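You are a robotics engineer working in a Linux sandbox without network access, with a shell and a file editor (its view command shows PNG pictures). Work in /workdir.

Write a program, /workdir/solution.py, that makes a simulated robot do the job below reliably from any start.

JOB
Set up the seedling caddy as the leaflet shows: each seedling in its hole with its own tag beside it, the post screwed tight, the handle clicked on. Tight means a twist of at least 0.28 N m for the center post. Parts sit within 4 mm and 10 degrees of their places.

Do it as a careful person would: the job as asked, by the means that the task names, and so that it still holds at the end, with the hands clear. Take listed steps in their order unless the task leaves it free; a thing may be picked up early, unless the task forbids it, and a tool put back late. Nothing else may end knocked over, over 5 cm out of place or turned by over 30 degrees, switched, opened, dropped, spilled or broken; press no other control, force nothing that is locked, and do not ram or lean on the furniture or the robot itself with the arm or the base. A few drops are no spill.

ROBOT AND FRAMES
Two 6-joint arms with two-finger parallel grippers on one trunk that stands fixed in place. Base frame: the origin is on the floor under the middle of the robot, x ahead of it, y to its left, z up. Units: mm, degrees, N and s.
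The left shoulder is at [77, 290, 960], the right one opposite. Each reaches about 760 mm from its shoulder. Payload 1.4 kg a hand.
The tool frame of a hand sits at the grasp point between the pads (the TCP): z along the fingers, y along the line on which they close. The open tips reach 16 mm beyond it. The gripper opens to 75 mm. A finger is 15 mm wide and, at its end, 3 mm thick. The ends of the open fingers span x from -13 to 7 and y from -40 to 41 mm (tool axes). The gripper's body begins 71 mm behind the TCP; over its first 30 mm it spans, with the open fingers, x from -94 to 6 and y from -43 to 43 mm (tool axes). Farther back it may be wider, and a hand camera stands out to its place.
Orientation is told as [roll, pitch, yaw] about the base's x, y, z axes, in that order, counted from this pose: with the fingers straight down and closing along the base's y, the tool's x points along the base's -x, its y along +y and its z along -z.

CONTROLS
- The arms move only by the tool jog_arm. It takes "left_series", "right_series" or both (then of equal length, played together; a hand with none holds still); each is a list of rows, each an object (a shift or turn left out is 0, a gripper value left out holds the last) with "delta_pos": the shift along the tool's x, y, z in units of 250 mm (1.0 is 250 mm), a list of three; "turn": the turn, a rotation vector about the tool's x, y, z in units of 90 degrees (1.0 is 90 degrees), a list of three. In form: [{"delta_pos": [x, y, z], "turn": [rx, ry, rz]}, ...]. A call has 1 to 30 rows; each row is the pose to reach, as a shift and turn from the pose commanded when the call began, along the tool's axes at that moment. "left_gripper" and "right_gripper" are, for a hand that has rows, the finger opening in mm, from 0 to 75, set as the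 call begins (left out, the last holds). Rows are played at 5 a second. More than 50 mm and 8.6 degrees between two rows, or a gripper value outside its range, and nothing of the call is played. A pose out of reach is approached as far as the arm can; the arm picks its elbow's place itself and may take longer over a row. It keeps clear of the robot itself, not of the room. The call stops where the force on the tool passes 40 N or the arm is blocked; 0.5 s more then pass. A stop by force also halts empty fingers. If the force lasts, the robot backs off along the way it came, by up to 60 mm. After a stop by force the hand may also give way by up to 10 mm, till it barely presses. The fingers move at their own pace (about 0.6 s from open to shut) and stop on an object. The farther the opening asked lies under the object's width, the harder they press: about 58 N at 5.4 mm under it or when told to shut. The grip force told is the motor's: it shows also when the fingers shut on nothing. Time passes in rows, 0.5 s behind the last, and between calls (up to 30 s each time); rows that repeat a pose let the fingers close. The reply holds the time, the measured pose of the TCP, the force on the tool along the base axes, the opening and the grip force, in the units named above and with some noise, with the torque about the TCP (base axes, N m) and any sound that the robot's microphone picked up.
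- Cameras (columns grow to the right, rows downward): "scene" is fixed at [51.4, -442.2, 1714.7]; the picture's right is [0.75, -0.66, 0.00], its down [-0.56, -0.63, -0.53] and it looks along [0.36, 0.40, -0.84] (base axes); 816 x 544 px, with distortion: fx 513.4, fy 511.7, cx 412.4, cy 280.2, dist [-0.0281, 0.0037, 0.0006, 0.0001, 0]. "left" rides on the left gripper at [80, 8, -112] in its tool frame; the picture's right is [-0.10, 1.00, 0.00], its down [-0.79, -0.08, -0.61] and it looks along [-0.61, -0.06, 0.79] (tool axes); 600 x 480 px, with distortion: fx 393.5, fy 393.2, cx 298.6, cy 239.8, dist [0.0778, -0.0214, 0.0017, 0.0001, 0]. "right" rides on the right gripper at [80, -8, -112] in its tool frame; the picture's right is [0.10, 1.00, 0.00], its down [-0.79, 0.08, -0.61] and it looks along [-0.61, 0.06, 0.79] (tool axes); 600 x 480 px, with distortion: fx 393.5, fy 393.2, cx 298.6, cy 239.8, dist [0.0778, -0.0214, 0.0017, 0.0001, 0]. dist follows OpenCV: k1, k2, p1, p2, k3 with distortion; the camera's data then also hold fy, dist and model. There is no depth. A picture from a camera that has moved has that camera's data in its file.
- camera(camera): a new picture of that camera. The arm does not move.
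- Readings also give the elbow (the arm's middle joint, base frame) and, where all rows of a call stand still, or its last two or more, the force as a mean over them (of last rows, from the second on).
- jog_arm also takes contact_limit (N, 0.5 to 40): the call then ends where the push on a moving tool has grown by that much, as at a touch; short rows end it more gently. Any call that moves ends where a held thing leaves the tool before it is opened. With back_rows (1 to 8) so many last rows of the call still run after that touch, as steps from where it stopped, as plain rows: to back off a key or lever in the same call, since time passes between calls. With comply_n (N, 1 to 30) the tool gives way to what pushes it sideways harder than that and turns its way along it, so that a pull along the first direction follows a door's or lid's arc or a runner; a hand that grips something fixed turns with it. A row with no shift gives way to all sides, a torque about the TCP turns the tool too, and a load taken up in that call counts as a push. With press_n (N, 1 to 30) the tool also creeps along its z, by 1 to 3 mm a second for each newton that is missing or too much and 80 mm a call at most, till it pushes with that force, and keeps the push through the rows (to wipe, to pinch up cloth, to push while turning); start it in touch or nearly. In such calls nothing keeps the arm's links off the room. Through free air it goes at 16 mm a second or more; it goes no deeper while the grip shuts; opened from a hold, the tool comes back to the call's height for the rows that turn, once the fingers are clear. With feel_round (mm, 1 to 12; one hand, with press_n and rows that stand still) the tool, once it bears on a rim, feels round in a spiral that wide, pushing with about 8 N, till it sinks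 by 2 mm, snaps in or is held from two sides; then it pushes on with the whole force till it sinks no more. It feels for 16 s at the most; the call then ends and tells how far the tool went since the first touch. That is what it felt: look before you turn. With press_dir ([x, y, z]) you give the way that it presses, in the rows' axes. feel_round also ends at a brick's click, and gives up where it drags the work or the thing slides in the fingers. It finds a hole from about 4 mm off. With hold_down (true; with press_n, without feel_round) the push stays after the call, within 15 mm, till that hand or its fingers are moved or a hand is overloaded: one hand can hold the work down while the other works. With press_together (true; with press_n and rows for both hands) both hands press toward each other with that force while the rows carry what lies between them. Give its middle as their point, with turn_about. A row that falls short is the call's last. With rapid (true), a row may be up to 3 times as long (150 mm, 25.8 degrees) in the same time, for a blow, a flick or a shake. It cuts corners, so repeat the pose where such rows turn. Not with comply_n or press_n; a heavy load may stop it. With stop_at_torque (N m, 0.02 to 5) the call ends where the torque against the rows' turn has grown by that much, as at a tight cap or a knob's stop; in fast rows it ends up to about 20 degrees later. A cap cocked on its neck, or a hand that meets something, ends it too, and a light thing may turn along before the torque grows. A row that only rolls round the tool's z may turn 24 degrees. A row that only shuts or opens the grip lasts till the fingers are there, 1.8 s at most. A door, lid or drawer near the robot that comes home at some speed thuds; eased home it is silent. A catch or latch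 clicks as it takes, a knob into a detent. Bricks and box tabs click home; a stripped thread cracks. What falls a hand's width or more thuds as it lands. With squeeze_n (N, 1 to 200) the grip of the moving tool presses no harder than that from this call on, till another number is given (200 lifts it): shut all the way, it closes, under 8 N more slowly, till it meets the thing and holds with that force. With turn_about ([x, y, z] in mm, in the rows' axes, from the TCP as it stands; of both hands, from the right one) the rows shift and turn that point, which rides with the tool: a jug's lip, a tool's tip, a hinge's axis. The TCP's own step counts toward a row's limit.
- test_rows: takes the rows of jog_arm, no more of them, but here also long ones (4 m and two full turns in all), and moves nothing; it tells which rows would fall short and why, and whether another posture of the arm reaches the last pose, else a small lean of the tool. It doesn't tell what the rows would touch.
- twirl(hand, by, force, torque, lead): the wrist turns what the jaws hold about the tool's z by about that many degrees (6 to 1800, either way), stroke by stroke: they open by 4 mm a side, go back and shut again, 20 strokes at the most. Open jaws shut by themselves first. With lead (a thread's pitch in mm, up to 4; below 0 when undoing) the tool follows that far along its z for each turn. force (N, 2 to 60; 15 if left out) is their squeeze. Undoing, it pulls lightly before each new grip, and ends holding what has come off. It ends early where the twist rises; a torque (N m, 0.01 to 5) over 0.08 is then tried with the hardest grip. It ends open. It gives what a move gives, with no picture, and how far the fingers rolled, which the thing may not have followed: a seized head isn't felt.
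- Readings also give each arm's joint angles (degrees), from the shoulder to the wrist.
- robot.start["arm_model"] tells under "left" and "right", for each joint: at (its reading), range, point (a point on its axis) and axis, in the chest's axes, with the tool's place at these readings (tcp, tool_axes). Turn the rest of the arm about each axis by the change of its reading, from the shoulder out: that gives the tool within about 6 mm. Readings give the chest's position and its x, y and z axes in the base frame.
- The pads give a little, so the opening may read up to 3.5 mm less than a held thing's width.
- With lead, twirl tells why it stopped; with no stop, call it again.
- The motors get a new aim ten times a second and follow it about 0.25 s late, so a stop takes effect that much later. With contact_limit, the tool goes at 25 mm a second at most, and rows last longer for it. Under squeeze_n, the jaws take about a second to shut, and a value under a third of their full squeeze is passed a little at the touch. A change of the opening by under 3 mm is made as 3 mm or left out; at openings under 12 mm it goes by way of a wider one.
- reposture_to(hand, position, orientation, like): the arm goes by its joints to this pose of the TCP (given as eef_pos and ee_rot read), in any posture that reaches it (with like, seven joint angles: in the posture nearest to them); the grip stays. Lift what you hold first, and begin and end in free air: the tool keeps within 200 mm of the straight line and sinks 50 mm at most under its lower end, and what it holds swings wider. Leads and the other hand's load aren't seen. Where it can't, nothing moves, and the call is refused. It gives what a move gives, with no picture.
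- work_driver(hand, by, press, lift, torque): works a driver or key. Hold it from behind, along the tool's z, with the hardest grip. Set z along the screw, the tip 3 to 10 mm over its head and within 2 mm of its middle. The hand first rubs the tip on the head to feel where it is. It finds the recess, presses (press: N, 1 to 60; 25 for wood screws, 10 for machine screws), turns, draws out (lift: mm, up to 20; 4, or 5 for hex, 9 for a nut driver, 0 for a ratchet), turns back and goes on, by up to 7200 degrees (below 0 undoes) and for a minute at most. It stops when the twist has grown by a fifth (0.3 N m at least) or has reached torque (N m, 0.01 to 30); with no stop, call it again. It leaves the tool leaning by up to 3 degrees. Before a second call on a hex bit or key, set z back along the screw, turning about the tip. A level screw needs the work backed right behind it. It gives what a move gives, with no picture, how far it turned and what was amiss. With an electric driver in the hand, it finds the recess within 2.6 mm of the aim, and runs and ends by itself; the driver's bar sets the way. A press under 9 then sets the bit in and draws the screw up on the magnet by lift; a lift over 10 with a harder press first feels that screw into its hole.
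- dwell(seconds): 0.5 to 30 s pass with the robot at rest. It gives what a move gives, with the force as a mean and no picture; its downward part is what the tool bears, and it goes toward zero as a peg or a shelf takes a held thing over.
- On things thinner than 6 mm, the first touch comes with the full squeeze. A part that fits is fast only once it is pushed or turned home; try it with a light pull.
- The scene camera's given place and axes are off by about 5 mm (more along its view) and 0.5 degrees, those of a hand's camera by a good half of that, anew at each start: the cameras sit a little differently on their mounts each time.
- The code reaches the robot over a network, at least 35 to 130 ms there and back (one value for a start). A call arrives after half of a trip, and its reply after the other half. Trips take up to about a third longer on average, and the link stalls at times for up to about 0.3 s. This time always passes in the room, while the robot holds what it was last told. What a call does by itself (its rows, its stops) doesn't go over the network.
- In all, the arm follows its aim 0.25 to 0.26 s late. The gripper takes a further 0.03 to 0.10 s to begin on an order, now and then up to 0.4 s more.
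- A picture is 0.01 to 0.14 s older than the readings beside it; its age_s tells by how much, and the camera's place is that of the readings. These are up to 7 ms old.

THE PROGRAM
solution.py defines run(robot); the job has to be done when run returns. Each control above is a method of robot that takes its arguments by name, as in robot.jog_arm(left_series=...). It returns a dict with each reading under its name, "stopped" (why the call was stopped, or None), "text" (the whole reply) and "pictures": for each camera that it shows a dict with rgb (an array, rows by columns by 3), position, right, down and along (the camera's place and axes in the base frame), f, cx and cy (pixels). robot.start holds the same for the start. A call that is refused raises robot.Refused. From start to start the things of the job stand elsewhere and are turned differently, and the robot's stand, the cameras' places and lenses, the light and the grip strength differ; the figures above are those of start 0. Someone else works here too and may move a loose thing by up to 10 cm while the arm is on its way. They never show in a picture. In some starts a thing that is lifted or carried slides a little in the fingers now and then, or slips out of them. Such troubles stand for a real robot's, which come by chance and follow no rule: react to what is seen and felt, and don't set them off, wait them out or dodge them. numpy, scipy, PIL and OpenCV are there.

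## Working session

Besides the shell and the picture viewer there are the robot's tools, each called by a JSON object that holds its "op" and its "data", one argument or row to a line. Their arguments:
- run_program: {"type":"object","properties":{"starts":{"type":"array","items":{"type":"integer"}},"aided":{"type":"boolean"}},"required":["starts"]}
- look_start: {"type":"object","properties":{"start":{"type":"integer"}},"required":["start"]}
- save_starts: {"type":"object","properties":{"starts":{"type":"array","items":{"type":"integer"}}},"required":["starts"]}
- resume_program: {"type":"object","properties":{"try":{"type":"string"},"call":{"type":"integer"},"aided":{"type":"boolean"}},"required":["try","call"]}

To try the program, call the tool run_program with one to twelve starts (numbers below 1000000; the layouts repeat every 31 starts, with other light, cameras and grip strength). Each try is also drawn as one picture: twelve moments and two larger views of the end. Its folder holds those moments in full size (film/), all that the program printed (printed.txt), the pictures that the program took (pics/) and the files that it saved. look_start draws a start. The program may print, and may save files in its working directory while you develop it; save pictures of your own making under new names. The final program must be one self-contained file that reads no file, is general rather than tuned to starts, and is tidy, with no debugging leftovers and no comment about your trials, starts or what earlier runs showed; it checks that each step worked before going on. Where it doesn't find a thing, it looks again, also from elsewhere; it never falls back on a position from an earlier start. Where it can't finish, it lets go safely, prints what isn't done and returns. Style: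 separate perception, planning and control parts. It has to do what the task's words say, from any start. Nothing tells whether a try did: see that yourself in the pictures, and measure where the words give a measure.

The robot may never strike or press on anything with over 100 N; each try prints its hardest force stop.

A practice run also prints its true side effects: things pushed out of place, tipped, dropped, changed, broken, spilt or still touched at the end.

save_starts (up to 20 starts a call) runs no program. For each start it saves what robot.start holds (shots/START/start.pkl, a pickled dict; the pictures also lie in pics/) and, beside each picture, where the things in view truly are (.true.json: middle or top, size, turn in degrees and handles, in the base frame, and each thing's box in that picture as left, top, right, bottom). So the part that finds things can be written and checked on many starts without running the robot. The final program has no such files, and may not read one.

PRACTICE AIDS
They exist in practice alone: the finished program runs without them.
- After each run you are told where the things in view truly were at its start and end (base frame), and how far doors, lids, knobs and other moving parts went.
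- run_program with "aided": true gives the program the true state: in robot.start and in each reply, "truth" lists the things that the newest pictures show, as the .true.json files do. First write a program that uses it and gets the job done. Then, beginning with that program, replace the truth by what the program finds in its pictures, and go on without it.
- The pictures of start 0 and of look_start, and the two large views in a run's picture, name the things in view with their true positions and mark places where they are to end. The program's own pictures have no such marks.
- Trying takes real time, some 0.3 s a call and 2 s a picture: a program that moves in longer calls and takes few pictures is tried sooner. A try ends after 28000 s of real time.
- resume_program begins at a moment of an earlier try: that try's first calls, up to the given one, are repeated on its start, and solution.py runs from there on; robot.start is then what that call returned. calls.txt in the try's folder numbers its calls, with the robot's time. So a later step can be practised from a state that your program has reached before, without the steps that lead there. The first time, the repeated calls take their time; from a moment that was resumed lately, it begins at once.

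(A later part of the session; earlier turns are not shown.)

{"op": "run_program", "data": {
  "starts": [94,105,117,107,95,100,114,99,103,123,111,109],
  "aided": true
}}

```text
start 94: the program ran to its end; ended at 1441 s after 654 calls; force stops 0; side effects: none; picture: runs/034_start94/film.png
truly, at the start (base frame, mm): cup plate middle [594.0, 429.0, 764.0], turned -15.0 degrees; collard seedling middle [599.0, -111.0, 794.0], turned -100.0 degrees; collard tag middle [409.0, -280.0, 778.0], turned -90.0 degrees; kohlrabi seedling middle [473.0, -119.0, 794.0], turned 106.0 degrees; kohlrabi tag middle [359.0, -280.0, 778.0], turned -90.0 degrees; mustard seedling middle [599.0, -195.0, 795.0], turned -88.0 degrees; mustard tag middle [359.0, -110.0, 778.0], turned -90.0 degrees; mustard seedling middle [473.0, -307.0, 795.0], turned 134.0 degrees; mustard tag middle [409.0, -195.0, 778.0], turned -90.0 degrees; collard seedling middle [527.0, -216.0, 794.0], turned -170.0 degrees; collard tag middle [409.0, -110.0, 778.0], turned -90.0 degrees; kohlrabi seedling middle [577.0, -422.0, 764.0], turned 5.0 degrees; kohlrabi tag middle [359.0, -195.0, 778.0], turned -90.0 degrees; center post middle [356.0, 272.0, 762.0], turned -4.0 degrees; carry handle middle [376.0, 344.0, 761.0], turned -178.0 degrees; caddy board middle [494.0, 80.0, 754.0], turned -90.0 degrees
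truly, at the end (base frame, mm): cup plate middle [515.0, 81.0, 783.0], turned -89.0 degrees; collard seedling middle [471.0, 160.0, 798.0], turned -87.0 degrees; collard tag middle [600.0, 83.0, 808.0], turned -89.0 degrees; kohlrabi seedling middle [472.0, 80.0, 798.0], turned -166.0 degrees; kohlrabi tag middle [601.0, 3.0, 808.0], turned -89.0 degrees; mustard seedling middle [558.0, 163.0, 799.0], turned -53.0 degrees; mustard tag middle [597.0, 162.0, 808.0], turned -89.0 degrees; mustard seedling middle [472.0, 2.0, 799.0], turned -167.0 degrees; mustard tag middle [431.0, 1.0, 808.0], turned -89.0 degrees; collard seedling middle [559.0, 82.0, 798.0], turned -95.0 degrees; collard tag middle [430.0, 161.0, 808.0], turned -89.0 degrees; kohlrabi seedling middle [558.0, 4.0, 798.0], turned 113.0 degrees; kohlrabi tag middle [430.0, 81.0, 808.0], turned -89.0 degrees; center post middle [515.0, 81.0, 851.0], turned -163.0 degrees; carry handle middle [515.0, 81.0, 911.0], turned 89.0 degrees

start 105: the program ran to its end; ended at 1454 s after 649 calls; force stops 0; side effects: none; picture: runs/034_start105/film.png
truly, at the start (base frame, mm): cup plate middle [594.0, 315.0, 764.0], turned -90.0 degrees; collard seedling middle [649.0, -161.0, 794.0], turned -100.0 degrees; collard tag middle [459.0, -330.0, 778.0], turned -90.0 degrees; kohlrabi seedling middle [520.0, -171.0, 794.0], turned 87.0 degrees; kohlrabi tag middle [409.0, -330.0, 778.0], turned -90.0 degrees; mustard seedling middle [646.0, -264.0, 795.0], turned 37.0 degrees; mustard tag middle [409.0, -160.0, 778.0], turned -90.0 degrees; mustard seedling middle [560.0, -365.0, 795.0], turned 147.0 degrees; mustard tag middle [459.0, -245.0, 778.0], turned -90.0 degrees; collard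 seedling middle [554.0, -246.0, 794.0], turned -88.0 degrees; collard tag middle [459.0, -160.0, 778.0], turned -90.0 degrees; kohlrabi seedling middle [665.0, -364.0, 794.0], turned -97.0 degrees; kohlrabi tag middle [409.0, -245.0, 778.0], turned -90.0 degrees; center post middle [412.0, 262.0, 762.0], turned -177.0 degrees; carry handle middle [388.0, 401.0, 761.0], turned -4.0 degrees; caddy board middle [544.0, 30.0, 754.0], turned -90.0 degrees
truly, at the end (base frame, mm): cup plate middle [549.0, 30.0, 783.0], turned -93.0 degrees; collard seedling middle [511.0, 112.0, 798.0], turned -88.0 degrees; collard tag middle [632.0, 25.0, 808.0], turned -93.0 degrees; kohlrabi seedling middle [506.0, 33.0, 798.0], turned 116.0 degrees; kohlrabi tag middle [627.0, -54.0, 808.0], turned -93.0 degrees; mustard seedling middle [598.0, 108.0, 799.0], turned 74.0 degrees; mustard tag middle [637.0, 105.0, 808.0], turned -93.0 degrees; mustard seedling middle [502.0, -48.0, 799.0], turned -98.0 degrees; mustard tag middle [458.0, -44.0, 808.0], turned -93.0 degrees; collard seedling middle [594.0, 28.0, 798.0], turned -16.0 degrees; collard tag middle [467.0, 115.0, 808.0], turned -93.0 degrees; kohlrabi seedling middle [589.0, -52.0, 798.0], turned -37.0 degrees; kohlrabi tag middle [464.0, 35.0, 808.0], turned -94.0 degrees; center post middle [550.0, 29.0, 851.0], turned 73.0 degrees; carry handle middle [550.0, 29.0, 911.0], turned 87.0 degrees

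start 117: the program ran to its end; ended at 779 s after 447 calls; force stops 0; side effects: caddy plant3 is still touched; picture: runs/034_start117/film.png
truly, at the start (base frame, mm): cup plate middle [594.0, 365.0, 764.0], turned -90.0 degrees; collard seedling middle [649.0, -111.0, 794.0], turned -100.0 degrees; collard tag middle [459.0, -280.0, 778.0], turned -90.0 degrees; kohlrabi seedling middle [504.0, -92.0, 794.0], turned 77.0 degrees; kohlrabi tag middle [409.0, -280.0, 778.0], turned -90.0 degrees; mustard seedling middle [667.0, -222.0, 795.0], turned -101.0 degrees; mustard tag middle [409.0, -110.0, 778.0], turned -90.0 degrees; mustard seedling middle [522.0, -318.0, 795.0], turned 36.0 degrees; mustard tag middle [459.0, -195.0, 778.0], turned -90.0 degrees; collard seedling middle [531.0, -205.0, 794.0], turned 145.0 degrees; collard tag middle [459.0, -110.0, 778.0], turned -90.0 degrees; kohlrabi seedling middle [662.0, -419.0, 764.0], turned 179.0 degrees; kohlrabi tag middle [409.0, -195.0, 778.0], turned -90.0 degrees; center post middle [398.0, 301.0, 762.0], turned -128.0 degrees; carry handle middle [367.0, 446.0, 760.0], turned 52.0 degrees; caddy board middle [544.0, 80.0, 754.0], turned -90.0 degrees
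truly, at the end (base frame, mm): cup plate middle [521.0, 81.0, 783.0], turned -88.0 degrees; collard seedling middle [649.0, -111.0, 794.0], turned -100.0 degrees; collard tag middle [459.0, -280.0, 778.0], turned -90.0 degrees; kohlrabi seedling middle [575.0, -174.0, 774.0], turned 49.0 degrees; kohlrabi tag middle [409.0, -280.0, 778.0], turned -90.0 degrees; mustard seedling middle [481.0, -1.0, 799.0], turned -104.0 degrees; mustard tag middle [409.0, -110.0, 778.0], turned -90.0 degrees; mustard seedling middle [495.0, 243.0, 823.0], turned 29.0 degrees; mustard tag middle [459.0, -195.0, 778.0], turned -90.0 degrees; collard seedling middle [531.0, -205.0, 794.0], turned 145.0 degrees; collard tag middle [459.0, -110.0, 778.0], turned -90.0 degrees; kohlrabi seedling middle [662.0, -419.0, 764.0], turned 179.0 degrees; kohlrabi tag middle [409.0, -195.0, 778.0], turned -90.0 degrees; center post middle [398.0, 301.0, 762.0], turned -128.0 degrees; carry handle middle [367.0, 446.0, 760.0], turned 52.0 degrees; green drip tray middle [522.0, 81.0, 780.0], turned -88.0 degrees

start 107: the program ran to its end; ended at 1513 s after 682 calls; force stops 0; side effects: none; picture: runs/034_start107/film.png
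truly, at the start (base frame, mm): cup plate middle [496.0, 446.0, 764.0], turned 95.0 degrees; collard seedling middle [549.0, -10.0, 794.0], turned -100.0 degrees; collard tag middle [359.0, -180.0, 778.0], turned -90.0 degrees; kohlrabi seedling middle [423.0, 9.0, 794.0], turned 77.0 degrees; kohlrabi tag middle [309.0, -180.0, 778.0], turned -90.0 degrees; mustard seedling middle [549.0, -95.0, 795.0], turned -88.0 degrees; mustard tag middle [309.0, -10.0, 778.0], turned -90.0 degrees; mustard seedling middle [453.0, -163.0, 795.0], turned 93.0 degrees; mustard tag middle [359.0, -95.0, 778.0], turned -90.0 degrees; collard seedling middle [454.0, -95.0, 794.0], turned -88.0 degrees; collard tag middle [359.0, -10.0, 778.0], turned -90.0 degrees; kohlrabi seedling middle [574.0, -169.0, 794.0], turned -143.0 degrees; kohlrabi tag middle [309.0, -95.0, 778.0], turned -90.0 degrees; center post middle [273.0, 371.0, 760.0], turned 167.0 degrees; carry handle middle [255.0, 510.0, 755.0], turned 64.0 degrees; caddy board middle [444.0, 180.0, 754.0], turned -90.0 degrees
truly, at the end (base frame, mm): cup plate middle [462.0, 184.0, 783.0], turned 90.0 degrees; collard seedling middle [419.0, 264.0, 798.0], turned -22.0 degrees; collard tag middle [548.0, 183.0, 808.0], turned -90.0 degrees; kohlrabi seedling middle [418.0, 183.0, 798.0], turned -171.0 degrees; kohlrabi tag middle [545.0, 103.0, 808.0], turned -90.0 degrees; mustard seedling middle [505.0, 264.0, 799.0], turned -85.0 degrees; mustard seedling middle [419.0, 103.0, 799.0], turned 31.0 degrees; mustard tag middle [376.0, 105.0, 808.0], turned -90.0 degrees; collard seedling middle [505.0, 182.0, 798.0], turned 10.0 degrees; collard tag middle [376.0, 264.0, 808.0], turned -90.0 degrees; kohlrabi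 seedling middle [505.0, 102.0, 798.0], turned -79.0 degrees; kohlrabi tag middle [377.0, 184.0, 808.0], turned -91.0 degrees; center post middle [463.0, 183.0, 851.0], turned -120.0 degrees; carry handle middle [463.0, 183.0, 911.0], turned 89.0 degrees; caddy board middle [444.0, 181.0, 754.0], turned -90.0 degrees; green drip tray middle [463.0, 183.0, 780.0], turned -90.0 degrees

start 95: the program ran to its end; ended at 1500 s after 694 calls; force stops 0; side effects: none; picture: runs/034_start95/film.png
truly, at the start (base frame, mm): cup plate middle [564.0, 384.0, 764.0], turned -90.0 degrees; collard seedling middle [649.0, -110.0, 794.0], turned -100.0 degrees; kohlrabi seedling middle [569.0, -92.0, 794.0], turned 113.0 degrees; kohlrabi tag middle [409.0, -280.0, 778.0], turned -90.0 degrees; mustard seedling middle [673.0, -206.0, 795.0], turned -93.0 degrees; mustard tag middle [409.0, -110.0, 778.0], turned -90.0 degrees; mustard seedling middle [568.0, -295.0, 795.0], turned -122.0 degrees; mustard tag middle [459.0, -195.0, 778.0], turned -90.0 degrees; collard seedling middle [510.0, -188.0, 794.0], turned 27.0 degrees; collard tag middle [459.0, -110.0, 778.0], turned -90.0 degrees; kohlrabi seedling middle [672.0, -314.0, 794.0], turned -126.0 degrees; kohlrabi tag middle [409.0, -195.0, 778.0], turned -90.0 degrees; center post middle [430.0, 305.0, 762.0], turned -77.0 degrees; carry handle middle [349.0, 442.0, 751.0], turned 91.0 degrees; caddy board middle [544.0, 80.0, 754.0], turned -90.0 degrees; green drip tray middle [564.0, 80.0, 780.0], turned -90.0 degrees
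truly, at the end (base frame, mm): cup plate middle [549.0, 81.0, 783.0], turned -92.0 degrees; collard seedling middle [508.0, 162.0, 798.0], turned -88.0 degrees; collard tag middle [631.0, 77.0, 808.0], turned -92.0 degrees; kohlrabi seedling middle [505.0, 84.0, 798.0], turned 67.0 degrees; kohlrabi tag middle [628.0, -3.0, 808.0], turned -92.0 degrees; mustard seedling middle [595.0, 160.0, 799.0], turned -56.0 degrees; mustard tag middle [635.0, 157.0, 808.0], turned -92.0 degrees; mustard seedling middle [503.0, 3.0, 799.0], turned -62.0 degrees; mustard tag middle [460.0, 5.0, 808.0], turned -92.0 degrees; collard seedling middle [593.0, 80.0, 798.0], turned 57.0 degrees; collard tag middle [467.0, 164.0, 808.0], turned -92.0 degrees; kohlrabi seedling middle [587.0, -1.0, 798.0], turned -130.0 degrees; kohlrabi tag middle [464.0, 84.0, 808.0], turned -92.0 degrees; center post middle [548.0, 80.0, 851.0], turned 173.0 degrees; carry handle middle [548.0, 80.0, 911.0], turned 86.0 degrees

start 100: the program ran to its end; ended at 1483 s after 684 calls; force stops 0; side effects: none; picture: runs/034_start100/film.png
truly, at the start (base frame, mm): cup plate middle [557.0, 289.0, 764.0], turned -83.0 degrees; collard seedling middle [660.0, -213.0, 794.0], turned 90.0 degrees; collard tag middle [459.0, -380.0, 778.0], turned -90.0 degrees; kohlrabi seedling middle [554.0, -210.0, 794.0], turned -100.0 degrees; kohlrabi tag middle [409.0, -380.0, 778.0], turned -90.0 degrees; mustard seedling middle [679.0, -339.0, 795.0], turned -70.0 degrees; mustard tag middle [409.0, -210.0, 778.0], turned -90.0 degrees; mustard seedling middle [601.0, -372.0, 795.0], turned -82.0 degrees; mustard tag middle [459.0, -295.0, 778.0], turned -90.0 degrees; collard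 seedling middle [554.0, -296.0, 794.0], turned -88.0 degrees; collard tag middle [459.0, -210.0, 778.0], turned -90.0 degrees; kohlrabi seedling middle [617.0, -522.0, 764.0], turned -2.0 degrees; kohlrabi tag middle [409.0, -295.0, 778.0], turned -90.0 degrees; center post middle [360.0, 196.0, 757.0], turned -104.0 degrees; carry handle middle [404.0, 364.0, 761.0], turned 94.0 degrees; caddy board middle [544.0, -20.0, 754.0], turned -90.0 degrees
truly, at the end (base frame, mm): cup plate middle [548.0, -18.0, 783.0], turned -89.0 degrees; collard seedling middle [504.0, 63.0, 798.0], turned 65.0 degrees; collard tag middle [630.0, -17.0, 808.0], turned -89.0 degrees; kohlrabi seedling middle [591.0, -97.0, 798.0], turned -148.0 degrees; kohlrabi tag middle [631.0, -97.0, 808.0], turned -89.0 degrees; mustard seedling middle [589.0, 62.0, 799.0], turned -40.0 degrees; mustard tag middle [461.0, -99.0, 808.0], turned -89.0 degrees; mustard seedling middle [506.0, -99.0, 799.0], turned -97.0 degrees; mustard tag middle [630.0, 62.0, 808.0], turned -89.0 degrees; collard seedling middle [591.0, -17.0, 798.0], turned 4.0 degrees; collard tag middle [460.0, 61.0, 808.0], turned -89.0 degrees; kohlrabi seedling middle [505.0, -19.0, 798.0], turned 32.0 degrees; kohlrabi tag middle [461.0, -19.0, 808.0], turned -89.0 degrees; center post middle [548.0, -19.0, 851.0], turned 53.0 degrees; carry handle middle [548.0, -19.0, 911.0], turned 89.0 degrees

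start 114: the program ran to its end; ended at 1196 s after 554 calls; force stops 0; side effects: none; picture: runs/034_start114/film.png
truly, at the start (base frame, mm): cup plate middle [444.0, 315.0, 764.0], turned -90.0 degrees; collard seedling middle [499.0, -161.0, 794.0], turned -100.0 degrees; collard tag middle [309.0, -330.0, 778.0], turned -90.0 degrees; kohlrabi seedling middle [404.0, -160.0, 794.0], turned -100.0 degrees; kohlrabi tag middle [259.0, -330.0, 778.0], turned -90.0 degrees; mustard seedling middle [499.0, -245.0, 795.0], turned -88.0 degrees; mustard tag middle [259.0, -160.0, 778.0], turned -90.0 degrees; mustard seedling middle [433.0, -360.0, 795.0], turned -170.0 degrees; mustard tag middle [309.0, -245.0, 778.0], turned -90.0 degrees; collard seedling middle [353.0, -259.0, 794.0], turned 5.0 degrees; collard tag middle [309.0, -160.0, 778.0], turned -90.0 degrees; kohlrabi seedling middle [515.0, -348.0, 794.0], turned 29.0 degrees; kohlrabi tag middle [259.0, -245.0, 778.0], turned -90.0 degrees; center post middle [227.0, 258.0, 760.0], turned -113.0 degrees; carry handle middle [230.0, 340.0, 761.0], turned 95.0 degrees; caddy board middle [394.0, 30.0, 754.0], turned -90.0 degrees
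truly, at the end (base frame, mm): cup plate middle [415.0, 31.0, 783.0], turned -91.0 degrees; collard seedling middle [374.0, 111.0, 798.0], turned -82.0 degrees; collard tag middle [500.0, 31.0, 808.0], turned -91.0 degrees; kohlrabi seedling middle [371.0, 30.0, 798.0], turned -117.0 degrees; kohlrabi tag middle [499.0, -50.0, 808.0], turned -90.0 degrees; mustard seedling middle [459.0, 109.0, 799.0], turned 26.0 degrees; mustard tag middle [501.0, 110.0, 808.0], turned -91.0 degrees; mustard seedling middle [371.0, -49.0, 799.0], turned -177.0 degrees; mustard tag middle [330.0, -48.0, 808.0], turned -91.0 degrees; collard seedling middle [458.0, 31.0, 798.0], turned 101.0 degrees; collard tag middle [331.0, 112.0, 808.0], turned -90.0 degrees; kohlrabi seedling middle [459.0, -50.0, 798.0], turned -10.0 degrees; kohlrabi tag middle [331.0, 32.0, 808.0], turned -90.0 degrees; center post middle [415.0, 31.0, 851.0], turned 72.0 degrees; carry handle middle [415.0, 31.0, 911.0], turned 87.0 degrees; dosing cup middle [604.0, -730.0, 925.0], turned -90.0 degrees

start 99: the program ran to its end; ended at 1957 s after 1112 calls; force stops 0; side effects: none; picture: runs/034_start99/film.png
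truly, at the start (base frame, mm): cup plate middle [442.0, 510.0, 764.0], turned 176.0 degrees; collard seedling middle [498.0, 6.0, 794.0], turned -37.0 degrees; collard tag middle [309.0, -180.0, 778.0], turned -90.0 degrees; kohlrabi seedling middle [404.0, -10.0, 794.0], turned -100.0 degrees; kohlrabi tag middle [259.0, -180.0, 778.0], turned -90.0 degrees; mustard seedling middle [497.0, -78.0, 795.0], turned 27.0 degrees; mustard tag middle [259.0, -10.0, 778.0], turned -90.0 degrees; mustard seedling middle [374.0, -215.0, 795.0], turned 98.0 degrees; mustard tag middle [309.0, -95.0, 778.0], turned -90.0 degrees; collard seedling middle [375.0, -129.0, 794.0], turned -14.0 degrees; collard tag middle [309.0, -10.0, 778.0], turned -90.0 degrees; kohlrabi tag middle [259.0, -95.0, 778.0], turned -90.0 degrees; center post middle [257.0, 441.0, 762.0], turned 115.0 degrees; green drip tray middle [414.0, 180.0, 780.0], turned -90.0 degrees; caddy board middle [394.0, 180.0, 754.0], turned -90.0 degrees; lock ring middle [604.0, -580.0, 899.0], turned -90.0 degrees
truly, at the end (base frame, mm): cup plate middle [413.0, 172.0, 783.0], turned 91.0 degrees; collard seedling middle [367.0, 251.0, 798.0], turned 103.0 degrees; collard tag middle [498.0, 174.0, 808.0], turned -88.0 degrees; kohlrabi seedling middle [370.0, 172.0, 798.0], turned -167.0 degrees; kohlrabi tag middle [499.0, 94.0, 808.0], turned -89.0 degrees; mustard seedling middle [454.0, 255.0, 799.0], turned 58.0 degrees; mustard tag middle [496.0, 254.0, 808.0], turned -88.0 degrees; mustard seedling middle [370.0, 93.0, 799.0], turned -161.0 degrees; mustard tag middle [329.0, 91.0, 808.0], turned -89.0 degrees; collard seedling middle [457.0, 174.0, 798.0], turned 23.0 degrees; collard tag middle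 [326.0, 250.0, 808.0], turned -89.0 degrees; kohlrabi seedling middle [456.0, 94.0, 798.0], turned -21.0 degrees; kohlrabi tag middle [328.0, 171.0, 808.0], turned -89.0 degrees; center post middle [387.0, -64.0, 762.0], turned -87.0 degrees; dosing cup middle [604.0, -580.0, 925.0], turned -90.0 degrees; lock ring middle [604.0, -580.0, 899.0], turned -90.0 degrees

start 103: the program ran to its end; ended at 1495 s after 699 calls; force stops 0; side effects: none; picture: runs/034_start103/film.png
truly, at the start (base frame, mm): cup plate middle [456.0, 464.0, 761.0], turned -180.0 degrees; collard seedling middle [499.0, -111.0, 794.0], turned -100.0 degrees; collard tag middle [309.0, -280.0, 778.0], turned -90.0 degrees; kohlrabi seedling middle [359.0, -100.0, 794.0], turned -167.0 degrees; kohlrabi tag middle [259.0, -280.0, 778.0], turned -90.0 degrees; mustard seedling middle [499.0, -195.0, 795.0], turned -88.0 degrees; mustard tag middle [259.0, -110.0, 778.0], turned -90.0 degrees; mustard seedling middle [381.0, -278.0, 795.0], turned -158.0 degrees; mustard tag middle [309.0, -195.0, 778.0], turned -90.0 degrees; collard seedling middle [360.0, -195.0, 794.0], turned -82.0 degrees; collard tag middle [309.0, -110.0, 778.0], turned -90.0 degrees; kohlrabi seedling middle [509.0, -299.0, 794.0], turned 32.0 degrees; kohlrabi tag middle [259.0, -195.0, 778.0], turned -90.0 degrees; center post middle [269.0, 290.0, 803.0], turned -90.0 degrees; carry handle middle [240.0, 376.0, 761.0], turned -62.0 degrees; green drip tray middle [414.0, 80.0, 780.0], turned -90.0 degrees
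truly, at the end (base frame, mm): cup plate middle [411.0, 81.0, 783.0], turned 90.0 degrees; collard seedling middle [370.0, 161.0, 798.0], turned -38.0 degrees; collard tag middle [495.0, 80.0, 808.0], turned -91.0 degrees; kohlrabi seedling middle [367.0, 80.0, 798.0], turned 145.0 degrees; kohlrabi tag middle [496.0, 0.0, 808.0], turned -90.0 degrees; mustard seedling middle [455.0, 159.0, 799.0], turned 7.0 degrees; mustard tag middle [495.0, 160.0, 808.0], turned -91.0 degrees; mustard seedling middle [368.0, 2.0, 799.0], turned -160.0 degrees; mustard tag middle [325.0, 2.0, 808.0], turned -90.0 degrees; collard seedling middle [453.0, 81.0, 798.0], turned -144.0 degrees; kohlrabi seedling middle [455.0, 0.0, 798.0], turned -98.0 degrees; kohlrabi tag middle [326.0, 82.0, 808.0], turned -90.0 degrees; center post middle [411.0, 81.0, 851.0], turned 110.0 degrees; carry handle middle [411.0, 81.0, 911.0], turned 89.0 degrees; dosing cup middle [604.0, -680.0, 925.0], turned -90.0 degrees; lock ring middle [604.0, -680.0, 899.0], turned -90.0 degrees

start 123: the program ran to its end; ended at 1029 s after 482 calls; force stops 0; side effects: none; picture: runs/034_start123/film.png
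truly, at the start (base frame, mm): cup plate middle [494.0, 365.0, 764.0], turned -90.0 degrees; collard seedling middle [549.0, -110.0, 794.0], turned -100.0 degrees; collard tag middle [359.0, -280.0, 778.0], turned -90.0 degrees; kohlrabi seedling middle [471.0, -89.0, 794.0], turned 145.0 degrees; kohlrabi tag middle [309.0, -280.0, 778.0], turned -90.0 degrees; mustard seedling middle [549.0, -195.0, 795.0], turned -88.0 degrees; mustard tag middle [309.0, -110.0, 778.0], turned -90.0 degrees; mustard seedling middle [407.0, -306.0, 795.0], turned 83.0 degrees; mustard tag middle [359.0, -195.0, 778.0], turned -90.0 degrees; collard seedling middle [422.0, -186.0, 794.0], turned -77.0 degrees; collard tag middle [359.0, -110.0, 778.0], turned -90.0 degrees; kohlrabi seedling middle [505.0, -403.0, 763.0], turned -17.0 degrees; kohlrabi tag middle [309.0, -195.0, 778.0], turned -90.0 degrees; center post middle [314.0, 273.0, 762.0], turned 14.0 degrees; carry handle middle [270.0, 366.0, 761.0], turned 83.0 degrees; caddy board middle [444.0, 80.0, 754.0], turned -90.0 degrees
truly, at the end (base frame, mm): cup plate middle [464.0, 80.0, 783.0], turned -90.0 degrees; collard seedling middle [420.0, 160.0, 798.0], turned -75.0 degrees; collard tag middle [549.0, 80.0, 808.0], turned -90.0 degrees; kohlrabi seedling middle [421.0, 82.0, 798.0], turned 147.0 degrees; kohlrabi tag middle [550.0, 0.0, 808.0], turned -90.0 degrees; mustard seedling middle [508.0, 161.0, 799.0], turned -140.0 degrees; mustard tag middle [550.0, 159.0, 808.0], turned -90.0 degrees; mustard seedling middle [421.0, 1.0, 799.0], turned 148.0 degrees; mustard tag middle [379.0, 0.0, 808.0], turned -92.0 degrees; collard seedling middle [508.0, 79.0, 798.0], turned -84.0 degrees; collard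 tag middle [380.0, 160.0, 808.0], turned -90.0 degrees; kohlrabi seedling middle [508.0, 0.0, 798.0], turned 66.0 degrees; kohlrabi tag middle [379.0, 80.0, 808.0], turned -90.0 degrees; center post middle [379.0, 376.0, 762.0], turned -23.0 degrees; carry handle middle [270.0, 366.0, 761.0], turned 83.0 degrees

start 111: the program ran to its end; ended at 1823 s after 843 calls; force stops 0; side effects: none; picture: runs/034_start111/film.png
truly, at the start (base frame, mm): cup plate middle [544.0, 465.0, 764.0], turned -90.0 degrees; collard seedling middle [595.0, 13.0, 794.0], turned -178.0 degrees; collard tag middle [409.0, -180.0, 778.0], turned -90.0 degrees; kohlrabi seedling middle [471.0, 10.0, 794.0], turned -43.0 degrees; kohlrabi tag middle [359.0, -180.0, 778.0], turned -90.0 degrees; mustard seedling middle [603.0, -131.0, 795.0], turned 166.0 degrees; mustard tag middle [359.0, -10.0, 778.0], turned -90.0 degrees; mustard seedling middle [509.0, -200.0, 795.0], turned 149.0 degrees; mustard tag middle [409.0, -95.0, 778.0], turned -90.0 degrees; collard seedling middle [468.0, -94.0, 794.0], turned 154.0 degrees; collard tag middle [409.0, -10.0, 778.0], turned -90.0 degrees; kohlrabi seedling middle [628.0, -208.0, 794.0], turned -60.0 degrees; kohlrabi tag middle [359.0, -95.0, 778.0], turned -90.0 degrees; center post middle [369.0, 372.0, 762.0], turned -21.0 degrees; carry handle middle [352.0, 523.0, 761.0], turned 160.0 degrees; caddy board middle [494.0, 180.0, 754.0], turned -90.0 degrees
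truly, at the end (base frame, mm): cup plate middle [518.0, 180.0, 783.0], turned 90.0 degrees; collard seedling middle [475.0, 259.0, 798.0], turned -123.0 degrees; collard tag middle [603.0, 179.0, 808.0], turned -91.0 degrees; kohlrabi seedling middle [474.0, 180.0, 798.0], turned 83.0 degrees; kohlrabi tag middle [603.0, 99.0, 808.0], turned -90.0 degrees; mustard seedling middle [560.0, 261.0, 799.0], turned -166.0 degrees; mustard tag middle [603.0, 261.0, 799.0], turned -89.0 degrees; mustard seedling middle [474.0, 100.0, 799.0], turned -143.0 degrees; mustard tag middle [433.0, 100.0, 808.0], turned -91.0 degrees; collard seedling middle [561.0, 179.0, 798.0], turned -111.0 degrees; collard tag middle [434.0, 260.0, 808.0], turned -90.0 degrees; kohlrabi seedling middle [560.0, 101.0, 798.0], turned -104.0 degrees; kohlrabi tag middle [434.0, 180.0, 808.0], turned -91.0 degrees; center post middle [518.0, 181.0, 851.0], turned 7.0 degrees; carry handle middle [518.0, 181.0, 911.0], turned 88.0 degrees

start 109: the program ran to its end; ended at 1447 s after 662 calls; force stops 0; side effects: none; picture: runs/034_start109/film.png
truly, at the start (base frame, mm): cup plate middle [494.0, 265.0, 764.0], turned -90.0 degrees; collard seedling middle [549.0, -211.0, 794.0], turned -100.0 degrees; collard tag middle [359.0, -380.0, 778.0], turned -90.0 degrees; kohlrabi seedling middle [428.0, -199.0, 794.0], turned 56.0 degrees; kohlrabi tag middle [309.0, -380.0, 778.0], turned -90.0 degrees; mustard seedling middle [549.0, -295.0, 795.0], turned -88.0 degrees; mustard tag middle [309.0, -210.0, 778.0], turned -90.0 degrees; mustard seedling middle [483.0, -381.0, 795.0], turned -143.0 degrees; mustard tag middle [359.0, -295.0, 778.0], turned -90.0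 degrees; collard seedling middle [454.0, -296.0, 794.0], turned -88.0 degrees; collard tag middle [359.0, -210.0, 778.0], turned -90.0 degrees; kohlrabi seedling middle [571.0, -422.0, 794.0], turned 171.0 degrees; kohlrabi tag middle [309.0, -295.0, 778.0], turned -90.0 degrees; center post middle [305.0, 217.0, 762.0], turned 163.0 degrees; carry handle middle [329.0, 347.0, 761.0], turned -154.0 degrees; caddy board middle [444.0, -20.0, 754.0], turned -90.0 degrees
truly, at the end (base frame, mm): cup plate middle [457.0, -21.0, 783.0], turned -93.0 degrees; collard seedling middle [417.0, 61.0, 798.0], turned -67.0 degrees; collard tag middle [541.0, -31.0, 808.0], turned -93.0 degrees; kohlrabi seedling middle [414.0, -20.0, 798.0], turned 1.0 degrees; kohlrabi tag middle [537.0, -105.0, 808.0], turned -93.0 degrees; mustard seedling middle [503.0, 57.0, 799.0], turned -145.0 degrees; mustard tag middle [545.0, 54.0, 808.0], turned -93.0 degrees; mustard seedling middle [409.0, -100.0, 799.0], turned -133.0 degrees; mustard tag middle [370.0, -96.0, 808.0], turned -93.0 degrees; collard seedling middle [500.0, -22.0, 798.0], turned 45.0 degrees; kohlrabi seedling middle [495.0, -105.0, 798.0], turned -145.0 degrees; kohlrabi tag middle [374.0, -17.0, 808.0], turned -93.0 degrees; center post middle [457.0, -21.0, 851.0], turned 93.0 degrees; carry handle middle [457.0, -21.0, 911.0], turned 85.0 degrees
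```

```bash
cd /workdir/runs; for s in 94 105 117 107 95 100 114 99 103 123 111 109; do echo "== $s"; grep -E "Trouble|FAILED|END|   ! " 034_start$s/log.txt | cut -c1-170 | head -14; done
```

```text
== 94
Trouble: the post is not down on the plate
   ! 642 None {'heard': 'snap'}
END t=1441 real 1843
== 105
   ! 608 None {'heard': 'snap'}
END t=1454 real 1838
== 117
Trouble: the caddy is not where it was
   ! 221 stopped in row 8 (left hand): the arm was blocked; the commanded pose is now the measured one {}
Trouble: the left arm stopped: stopped in row 8 (left hand): the arm was blocked; the commanded pose is now the measured one
Trouble: the caddy is not where it was
   ! 230 stopped in row 9 (left hand): the arm was blocked; the commanded pose is now the measured one {}
Trouble: the left arm stopped: stopped in row 9 (left hand): the arm was blocked; the commanded pose is now the measured one
Trouble: row 7 steps farther than a row can; nothing moved
Trouble: the mustard seedling keeps sliding
Trouble: the mustard seedling keeps sliding
Trouble: the mustard seedling keeps sliding
FAILED set a mustard seedling
Trouble: the mustard seedling keeps sliding
Trouble: the mustard seedling keeps sliding
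Trouble: the mustard seedling keeps sliding
== 107
Trouble: the post has slid in the fingers
   ! 545 stopped in row 12 (left hand): the torque grew by the amount asked; the commanded pose is now the measured one {}
Trouble: the handle does not go in
   ! 670 None {'heard': 'snap'}
END t=1513 real 1969
== 95
Trouble: the post is not down on the plate
   ! 682 None {'heard': 'snap'}
END t=1500 real 1922
== 100
Trouble: the kohlrabi seedling does not go down into its place
   ! 670 None {'heard': 'snap'}
END t=1483 real 1937
== 114
   ! 542 None {'heard': 'snap'}
END t=1196 real 1549
== 99
Trouble: the post does not go in
Trouble: the post does not go in
Trouble: the post does not go in
Trouble: the post does not go in
Trouble: the post does not go in
Trouble: the post does not go in
Trouble: the post does not go in
Trouble: the post does not go in
FAILED screw the post tight
Trouble: the post does not go down into its place
END t=1957 real 3547
== 103
Trouble: the hand has no clear way
Trouble: the hand has no clear way
Trouble: the hand has no clear way
Trouble: the hand has no clear way
   ! 613 stopped in row 7 (left hand): the held thing left the tool; the commanded pose is now the measured one {}
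Trouble: the left arm stopped: stopped in row 7 (left hand): the held thing left the tool; the commanded pose is now the measured one
   ! 685 None {'heard': 'snap'}
END t=1495 real 1944
== 123
Trouble: the post is not where it was
Trouble: the post is not where it was
Trouble: the post is not where it was
Trouble: the post is not where it was
Trouble: the post is not where it was
Trouble: the post is not where it was
Trouble: the post is not where it was
Trouble: the post is not where it was
FAILED screw the post tight
END t=1028 real 1110
== 111
   ! 534 stopped in row 27 (left hand): the torque grew by the amount asked; the commanded pose is now the measured one {}
   ! 553 stopped in row 28 (left hand): the torque grew by the amount asked; the commanded pose is now the measured one {}
   ! 645 None {'heard': 'snap'}
Trouble: the tag is not to be seen
Trouble: there is no way to bring the mustard tag to its place
Trouble: there is no way to bring the mustard tag to its place
Trouble: there is no way to bring the mustard tag to its place
Trouble: there is no way to bring the mustard tag to its place
Trouble: there is no way to bring the mustard tag to its place
Trouble: there is no way to bring the mustard tag to its place
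Trouble: there is no way to bring the mustard tag to its place
FAILED check the caddy
END t=1823 real 2227
== 109
Trouble: the kohlrabi seedling is not where it was
   ! 580 None {'heard': 'snap'}
Trouble: there is no way to bring the collard tag to its place
Trouble: there is no way to bring the collard tag to its place
Trouble: there is no way to bring the collard tag to its place
Trouble: there is no way to bring the collard tag to its place
Trouble: there is no way to bring the collard tag to its place
Trouble: there is no way to bring the collard tag to its place
Trouble: there is no way to bring the collard tag to its place
Trouble: there is no way to bring the collard tag to its place
FAILED check the caddy
END t=1447 real 1803
```

```bash
cd /workdir/dev; cat src/47_world.py src/45_calibration.py
```

```text
STOCK = {TRAY: 1, PLATE: 1, POST: 1, HANDLE: 1, CUP: 6, TAG: 6}
PUSHED = spread_of((5, 5, 2), (3, 3, 5))
SHOVED = spread_of((5, 5, 0.2), (0.05, 0.05, 3))
GRIPPED = spread_of((1.3, 0.5, 1.3), (1.5, 2.5, 1.5))
SLIDE, PIVOT = 7.0, 15.0
PINCH, PAD_GIVE = 8 * Z, 0.8


@dataclass(eq=False)
class Thing:
    """While it is held, in_tool is its pose in the hand, and gripped that pose as the grip or a slide left it."""
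    shape: Shape
    frame: np.ndarray
    spread: np.ndarray
    votes: np.ndarray = field(default_factory=lambda: np.zeros(3))
    last_seen: int = 0
    doubted: bool = False
    settled: bool = False
    in_tool: np.ndarray = None
    gripped: np.ndarray = None

    @property
    def kind(self):
        return KINDS[self.votes.argmax()] if self.votes.max() > 2 * np.sort(self.votes)[1] + 0.15 else None

    @property
    def name(self):
        return f"{self.kind} {self.shape.name}" if self.kind else self.shape.name

    @property
    def middle(self):
        return carry(self.frame, self.shape.centre)

    @property
    def tilt(self):
        return angle_between(self.frame[:3, 2], Z)

    @property
    def rest(self):
        return min(self.shape.rests, key=lambda rest: abs(rest.tilt - self.tilt))

    @property
    def held(self):
        return self.in_tool is not None

    @property
    def is_landmark(self):
        return self.shape in Calibration.LANDMARKS and not self.held


class World:
    """What the pictures have shown so far."""

    def __init__(self):
        self.calibration = Calibration()
        self.things = []
        self.covered = False
        self.bystander, self.bystander_solids = None, []
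        self.pictures = 0
        self.finger_fits = {1: 0, -1: 0}
        self.landmark_fits = {1: 0, -1: 0}

    def all(self, shape):
        return [thing for thing in self.things if thing.shape is shape]

    def one(self, shape):
        return next(iter(self.all(shape)), None)

    def lacks(self, shape):
        return sum(not thing.doubted for thing in self.all(shape)) < STOCK[shape]

    def just_saw(self, thing):
        """Whether the last picture showed the thing, or the caddy on which it has its place."""
        return self.pictures in (thing.last_seen, thing.settled and self.base.last_seen)

    @property
    def base(self):
        """The thing by which the caddy is seen: the tray, or the plate once that covers it."""
        return self.one(PLATE if self.covered else TRAY)

    @property
    def bench(self):
        """The bench's frame: level, where the tray stood at first."""
        frame = self.calibration.landmark(BENCH)
        return pose((*frame[:2, 3], BOARD_TOP), rot(Z, wrapped(heading(frame[:3, 0]), 180)))

    @property
    def caddy(self):
        """The frame of the berths, which is the tray's."""
        frame = self.base.frame @ pose(-PLATE_SEAT * self.covered * Z)
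        return frame @ pose(axes=rot(Z, 180 * (frame[0, 0] < 0)))

    def over_caddy(self, points):
        return np.all(np.abs(carry(inverse(self.caddy), points)[..., :2]) < (98, 122), -1)

    def anchor(self, thing):
        """The landmark with which a thing moves."""
        if self.covered and self.over_caddy(thing.middle):
            return PLATE
        return thing.shape if thing.is_landmark else BENCH

    def riders(self):
        return [thing for thing in self.things if self.anchor(thing) is self.base.shape and not thing.held]

    def solids(self, without=()):
        placed = [(solid, thing.frame) for thing in self.things if thing not in without for solid in thing.shape.solids]
        if self.base:
            bench = self.bench
            placed += [(solid, bench) for solid in BENCH.solids]
        return placed + [(solid, np.eye(4)) for solid in TRUNK.solids] + self.bystander_solids

    def stand_by(self, stance):
        """Notes an arm that stands still over the bench while the other one moves and looks; None if there is none."""
        self.bystander, self.bystander_solids = stance, []
        if stance:
            self.bystander_solids = arm_solids(stance.side, stance.read, self.calibration.tool(stance), stance.opening)

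    def supports(self, spacing):
        """Places all over the bench at which a thing could lie."""
        x, y = grid(np.arange(-280, 230, spacing), np.arange(-620, 560, spacing))
        heights = np.where((np.abs(x + 20) < 175) & (np.abs(y) < 430), 0, TABLE_TOP - BOARD_TOP)
        places = carry(self.bench, np.column_stack([x, y, heights]))
        places[self.over_caddy(places), 2] = BOARD_TOP + (PLATE_SEAT if self.covered else TRAY_FLOOR)
        return places

    def put(self, thing, frame, spread):
        """Notes that a thing should now rest at this pose. It is doubted till a picture bears that out."""
        thing.frame, thing.spread, thing.in_tool, thing.doubted, thing.settled = frame, spread, None, True, False
        if thing.is_landmark:
            self.calibration.place_landmark(thing.shape, frame, spread)
            if BENCH not in self.calibration.origins:
                self.calibration.copy_landmark(TRAY, BENCH)

    def cover(self):
        """Notes that the plate lies level on the tray."""
        plate, self.covered = self.one(PLATE), True
        height = self.one(TRAY).frame[2, 3] + PLATE_SEAT
        plate.frame = pose((*plate.frame[:2, 3], height), rot(Z, heading(plate.frame[:3, 0])))
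        self.calibration.place_landmark(PLATE, plate.frame, spread_of((1, 1, 0.2), (0.05, 0.05, 0.3)))

    def touch_caddy(self, shift):
        """Allows for the caddy having slid by about so much."""
        self.calibration.loosen(self.base.shape, spread_of((shift, shift, 0.05), (0.02, 0.02, shift / 2)))

    def move_caddy(self, change):
        for thing in self.riders():
            thing.frame = change @ thing.frame
        self.calibration.place_landmark(self.base.shape, self.base.frame, SHOVED)


class Observer:
    """Takes one picture into the world: follows what is known, doubts what has gone, searches for what is missing."""

    def __init__(self, world, view, stance):
        self.world, self.calibration, self.view, self.stance = world, world.calibration, view, stance
        self.holder = world.bystander or stance

    def observe(self):
        world, side = self.world, self.stance.side
        world.pictures += 1
        self.calibration.arrive(self.stance)
        self.view.frame = self.calibration.camera(self.stance)
        self.carry_along()
        if world.finger_fits[side] < 3 and self.stance.opening > 70:
            self.fit_fingers()
        self.view.hide_fingers(self.calibration.tool(self.stance), self.stance.opening)
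        if world.base:
            self.follow_caddy()
        else:
            x, y = grid(np.arange(300, 700, 14), np.arange(-250, 400, 14))
            self.search(TRAY, np.column_stack([x, y, np.full(len(x), BOARD_TOP)]))
        loose = [shape for shape in STOCK if shape is not TRAY and not (shape is PLATE and world.covered)]
        for shape in loose:
            for thing in world.all(shape):
                self.follow(thing)
        for shape in loose:
            if world.lacks(shape) and world.landmark_fits[side] >= 2:
                self.search(shape, world.supports(max(4.0, shape.radius / 14)))

    def carry_along(self):
        for thing in self.world.things:
            if thing.held:
                thing.frame = self.calibration.tool(self.holder) @ thing.in_tool
        self.world.stand_by(self.world.bystander)

    def fit_fingers(self):
        landmark = functools.partial(self.calibration.tool, self.stance)
        fit = fit_edges(self.view, lambda tool: finger_edges(self.view, tool, self.stance.opening),
                        *self.calibration.expect(self.view, self.stance, landmark), None, 30)
        if fit.quality > 0.6:
            self.calibration.absorb(self.view, self.stance, landmark, fit)
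            self.world.finger_fits[self.stance.side] += 1

    def matcher(self, thing=None):
        """A matcher that is blind to the leaflet and to the other things, but for the caddy's base."""
        world = self.world
        others = [other for other in world.things
                  if other is not thing and not other.doubted and not (other.is_landmark and world.covered)]
        covers = [carry(other.frame, solid.corners) for other in others for solid in other.shape.solids]
        if world.base:
            covers.append(carry(world.bench, LEAFLET_FACE))
        return Matcher(self.view, covers)

    def vagueness(self, thing):
        """The spread that the calibration leaves in where a resting thing shows."""
        anchor, landmark = self.world.anchor(thing), self.calibration.landmark
        if anchor not in self.calibration.origins:
            return self.calibration.expect(self.view, self.stance, lambda states: thing.frame)[1]
        on_anchor = inverse(landmark(anchor)) @ thing.frame
        return self.calibration.expect(self.view, self.stance, lambda states: landmark(anchor, states) @ on_anchor)[1]

    def measure(self, thing, disturbed=False):
        """Fits a thing's edges where it should be, or farther around if it may have been disturbed."""
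        if thing.held:
            return self.measure_held(thing, disturbed)
        spread, starts = self.vagueness(thing) + (not thing.is_landmark) * thing.spread, [None]
        spread += disturbed * (SHOVED if thing is self.world.base else PUSHED)
        if disturbed and thing is not self.world.base:
            starts.append(self.matcher(thing).climb(thing.rest.patches, thing.frame, spread)[0])
        return self.best_fit(thing, thing.frame, spread, starts)

    def measure_held(self, thing, disturbed):
        """A held thing can slide up or down and pivot between the pads, and a cup is squeezed oval."""
        holder, shape, from_aside = self.holder, thing.shape, self.holder is not self.stance
        tool, gripped = self.calibration.tool(holder), thing.in_tool if from_aside else thing.gripped
        spread, starts, squash = GRIPPED.copy(), [None], np.eye(4)
        if disturbed:
            ways = np.array([[*tool[2, :3] * (SLIDE, 0, SLIDE), 0, 0, 0], [0, 0, 0, 0, PIVOT, 0]])
            spread += ways.T @ ways
            starts = [tool @ nudged(pose(PINCH), steps @ ways) @ pose(-PINCH) @ gripped
                      for steps in np.column_stack(grid([-1, 0], np.linspace(-2, 2, 7)))]
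        if shape.yields:
            across, along = gripped[1, :3], np.cross(gripped[1, :3], Z)
            dent = 1 - (holder.opening + PAD_GIVE) / shape.width
            squash[:3, :3] += dent * (np.outer(along, along) / 4 - np.outer(across, across))
        lever = np.eye(6)
        lever[:3, 3:] = np.radians(np.cross(np.eye(3), gripped[:3, 3] - PINCH)).T
        lever = np.kron(np.eye(2), tool[:3, :3]) @ lever
        spread = lever @ spread @ lever.T
        if from_aside:
            spread += self.calibration.expect(self.view, self.stance,
                                              lambda states: self.calibration.tool(holder, states) @ gripped)[1]
        return self.best_fit(thing, tool @ gripped, spread, starts, squash)

    def best_fit(self, thing, expected, spread, starts, squash=np.eye(4)):
        placed = self.world.solids([thing])
        return max((fit_shape(self.view, thing.shape, placed, expected, spread, start, squash) for start in starts),
                   key=lambda fit: fit.agreed * fit.quality)

    def follow(self, thing):
        """Returns whether the picture speaks against the thing being where it should be."""
        fit = self.measure(thing)
        if fit.quality < (0.8 if thing.held else 0.7) and fit.seen >= (90 if thing.is_landmark else 20):
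            wider = self.measure(thing, disturbed=True)
            if wider.holds and wider.agreed > 1.15 * fit.agreed + 3:
                fit = wider
                if thing.held:
                    thing.gripped = inverse(self.calibration.tool(self.holder)) @ fit.frame
                elif thing.is_landmark:
                    self.calibration.loosen(thing.shape, SHOVED)
        if fit.holds:
            self.accept(thing, fit)
        gone = fit.seen >= (70 if thing.is_landmark else 25) and fit.quality < 0.45
        thing.doubted |= gone and not thing.settled
        return gone

    def follow_caddy(self):
        """Follows the caddy's base, and searches round its old place if it has gone."""
        world, base = self.world, self.world.base
        if not self.follow(base):
            return
        base.doubted = True
        floor = carry(base.frame, base.shape.corners)[:, 2].min()
        x, y = grid(np.arange(-130, 131, 10), np.arange(-130, 131, 10))
        places = np.column_stack([x, y, 0 * x]) + (*base.frame[:2, 3], floor)
        for frame, _ in Matcher(self.view).search(base.shape, base.rest, places, 2):
            yaw = wrapped(heading(frame[:3, 0]) - heading(base.frame[:3, 0]), 180)
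            change = nudged(base.frame, (*(frame - base.frame)[:2, 3], 0, 0, 0, yaw)) @ inverse(base.frame)
            placed = [(solid, change @ thing.frame) for thing in world.riders() if thing is not base
                      for solid in thing.shape.solids]
            fit = fit_shape(self.view, base.shape, placed, change @ base.frame, SHOVED + self.vagueness(base))
            if fit.quality > 0.7 and fit.agreed > 80:
                world.move_caddy(change)
                self.accept(base, fit)
                return

    def accept(self, thing, fit):
        thing.last_seen, thing.doubted = self.world.pictures, False
        if thing.is_landmark:
            self.recalibrate(thing.shape, fit)
        elif thing.held:
            thing.frame, thing.in_tool = fit.frame, inverse(self.calibration.tool(self.holder)) @ fit.frame
        else:
            loose = fit.spread + self.vagueness(thing) + spread_of(1.5, 1.5)
            thing.frame = fit.frame
            thing.spread = np.linalg.inv(np.linalg.inv(loose) + np.linalg.inv(thing.rest.spread))
        if thing.shape.kind_colours:
            thing.votes = thing.votes + kind_votes(self.view, thing.shape, thing.frame, self.world.solids([thing]))

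    def recalibrate(self, shape, fit):
        """Takes a landmark's fit into the calibration. Each thing keeps its pose against its anchor."""
        world, landmark = self.world, self.calibration.landmark
        anchors = [world.anchor(thing) for thing in world.things]
        on_anchors = [inverse(landmark(anchor)) @ thing.frame for thing, anchor in zip(world.things, anchors)]
        self.calibration.absorb(self.view, self.stance, functools.partial(landmark, shape), fit)
        world.landmark_fits[self.stance.side] += fit.agreed > 80
        for thing, anchor, on_anchor in zip(world.things, anchors, on_anchors):
            thing.frame = landmark(anchor) @ on_anchor
        self.carry_along()

    def search(self, shape, places):
        world = self.world
        for rest in shape.rests:
            for frame, score in self.matcher().search(shape, rest, places, STOCK[shape] + 3):
                if score > 0.3 and world.lacks(shape) and self.matcher().score(rest.patches, frame[None])[0] > 0.3:
                    middle = carry(frame, shape.centre)
                    support = places[length((places - middle)[:, :2]).argmin(), 2]
                    laid = shape.resting(rest.tilt, heading(-frame[:3, 2] if rest.tilt else frame[:3, 0]))
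                    self.consider(Thing(shape, shifted(laid, (*middle[:2], support)), rest.spread), frame)

    def consider(self, thing, start):
        """Lets a find join the world if its edges bear it out. It takes the place of a doubted thing."""
        world, shape = self.world, thing.shape
        doubted = [other for other in world.all(shape) if other.doubted and not other.held]
        spread = thing.spread + self.vagueness(thing)
        fit = fit_shape(self.view, shape, world.solids(doubted), thing.frame, spread, start)
        votes = kind_votes(self.view, shape, fit.frame, []) if shape.kind_colours else np.ones(1)
        gaps = {other: length(other.middle - carry(fit.frame, shape.centre)) for other in world.all(shape)}
        twice = any(gap < 25 for other, gap in gaps.items() if other not in doubted)
        if fit.quality < 0.78 or fit.agreed <= max(20, 0.7 * shape.radius) or votes.max() < 0.15 or twice:
            return
        same = [other for other in doubted if gaps[other] < 25]
        akin = [other for other in doubted if other.kind in (None, KINDS[votes.argmax()])]
        if same or len(gaps) == STOCK[shape]:
            if not same + akin:
                return
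            world.things.remove(min(same or akin, key=gaps.get))
        world.things.append(thing)
        world.put(thing, thing.frame, thing.spread)
        self.accept(thing, fit)


@dataclass
class Stance:
    """An arm's joints as read and as commanded, and its opening."""
    side: int
    read: np.ndarray
    command: np.ndarray
    opening: float


class Calibration:
    """A Kalman filter over what the readings leave open.

    For each arm it holds the joints' offsets and their sag, the pose of the shoulder, the camera's seat, and a small
    rest that fades as the hand moves on. The poses of the landmarks follow: bench, tray and plate.
    """
    PLAY = np.array([0.15, 0.01, 0.005, 0.03, 0.06, 0.03])
    ARM_MEAN = [0] * 6 + [0, 1.4, 0.3, 4.9, 7, 0] + [0, 0, -3.8, 0, -1, 0] + [0] * 12
    ARM_SPREAD = ([1, 1, 1, 3, 2, 2.5] + [0.01, 0.3, 0.2, 0.6, 1, 0.01] + [13, 4, 4, 0.15, 0.2, 0.01]
                  + [2.5, 2.5, 3, 0.2, 0.2, 0.2] + [0.35] * 3 + [0.08] * 3)
    OFFSET, SAG, SHOULDER, SEAT, REST = np.split(np.arange(30), 5)
    LANDMARKS = dict(zip((BENCH, TRAY, PLATE), np.split(np.arange(60, 78), 3)))
    FIT_SPREAD = spread_of(0.15, 0.06)

    def __init__(self):
        self.state = np.array(2 * self.ARM_MEAN + [0] * 18, float)
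        self.spread = np.diag(np.square(2 * self.ARM_SPREAD + [1] * 18))
        self.origins = {}
        self.last_place = {1: np.zeros(3), -1: np.zeros(3)}

    def part(self, side, which, state=None):
        return (self.state if state is None else state)[..., which + 30 * (side < 0)]

    def stand(self, side, state=None):
        """How the whole arm is displaced."""
        return nudged(pose(shoulder(side)), self.part(side, self.SHOULDER, state)) @ pose(-shoulder(side))

    def joint_errors(self, side, joints, lag=0.0, state=None):
        """True joint angles less their readings; lag is the reading less the command."""
        levers = joint_torques(side, joints, carry(tool_at(side, joints), np.array([-44.0, 0, -110])), -Z)
        sag = self.part(side, self.SAG, state) * levers
        return self.part(side, self.OFFSET, state) + sag + self.PLAY * np.tanh(lag / 0.15) + 0.04 * lag

    def tool(self, stance, state=None):
        joints = stance.read + self.joint_errors(stance.side, stance.read, stance.read - stance.command, state)
        return nudged(self.stand(stance.side, state) @ tool_at(stance.side, joints), self.part(stance.side, self.REST, state))

    def camera(self, stance, state=None):
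        return self.tool(stance, state) @ nudged(camera_mount(stance.side), self.part(stance.side, self.SEAT, state))

    def readings_for(self, side, frames):
        """What the joints must read for the tool to be truly at these poses."""
        joints = joints_for(side, inverse(self.stand(side)) @ nudged(frames, -self.part(side, self.REST)))
        return joints - self.joint_errors(side, joints - self.part(side, self.OFFSET))

    def landmark(self, shape, state=None):
        return nudged(self.origins[shape], (self.state if state is None else state)[..., self.LANDMARKS[shape]])

    def place_landmark(self, shape, frame, spread):
        """Forgets where a landmark was, and begins anew from this pose."""
        index = self.LANDMARKS[shape]
        self.origins[shape] = frame
        self.state[index] = self.spread[index] = self.spread[:, index] = 0
        self.spread[np.ix_(index, index)] = spread

    def copy_landmark(self, source, copy):
        old, new = self.LANDMARKS[source], self.LANDMARKS[copy]
        self.origins[copy], self.state[new] = self.origins[source], self.state[old]
        self.spread[new] = self.spread[old]
        self.spread[:, new] = self.spread[:, old]

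    def loosen(self, shape, spread):
        """Allows for a landmark having been pushed."""
        self.spread[np.ix_(self.LANDMARKS[shape], self.LANDMARKS[shape])] += spread

    def arrive(self, stance):
        """Lets the rest fade by how far the hand has come since its last picture."""
        place = tool_at(stance.side, stance.read)[:3, 3]
        kept = np.exp(-(length(place - self.last_place[stance.side]) + 10) / 150)
        self.last_place[stance.side] = place
        rest = self.REST + 30 * (stance.side < 0)
        fade = np.ones(len(self.state))
        fade[rest] = kept
        self.state, self.spread = self.state * fade, self.spread * np.outer(fade, fade)
        self.spread[np.ix_(rest, rest)] += (1 - kept ** 2) * np.diag(np.square(self.ARM_SPREAD[-6:]))

    def appearance(self, view, stance, landmark, state):
        """Where a landmark would seem to be from the view's assumed pose, and how that changes with the state."""
        states = state + 0.01 * np.vstack([np.zeros(len(state)), np.eye(len(state))])
        frames = view.frame @ inverse(self.camera(stance, states)) @ landmark(states)
        return frames[0], change_between(frames[0], frames[1:]).T / 0.01

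    def expect(self, view, stance, landmark):
        """A landmark's pose and its spread, as the view should show it. Landmark maps a state to a pose."""
        frame, slopes = self.appearance(view, stance, landmark, self.state)
        return frame, slopes @ self.spread @ slopes.T + self.FIT_SPREAD

    def absorb(self, view, stance, landmark, fit):
        """Takes in a landmark's fit, and corrects the view's pose."""
        softening = np.linalg.inv(np.eye(6) + fit.information @ self.FIT_SPREAD)
        information, pull, state = softening @ fit.information, softening @ fit.pull, self.state
        for _ in range(3):
            frame, slopes = self.appearance(view, stance, landmark, state)
            gap = change_between(fit.frame, frame) + slopes @ (self.state - state)
            gain = self.spread @ slopes.T @ np.linalg.inv(np.eye(6) + information @ slopes @ self.spread @ slopes.T)
            state = self.state + gain @ (pull - information @ gap)
        spread = self.spread - gain @ information @ slopes @ self.spread
        self.state, self.spread = state, (spread + spread.T) / 2
        view.frame = self.camera(stance)
```

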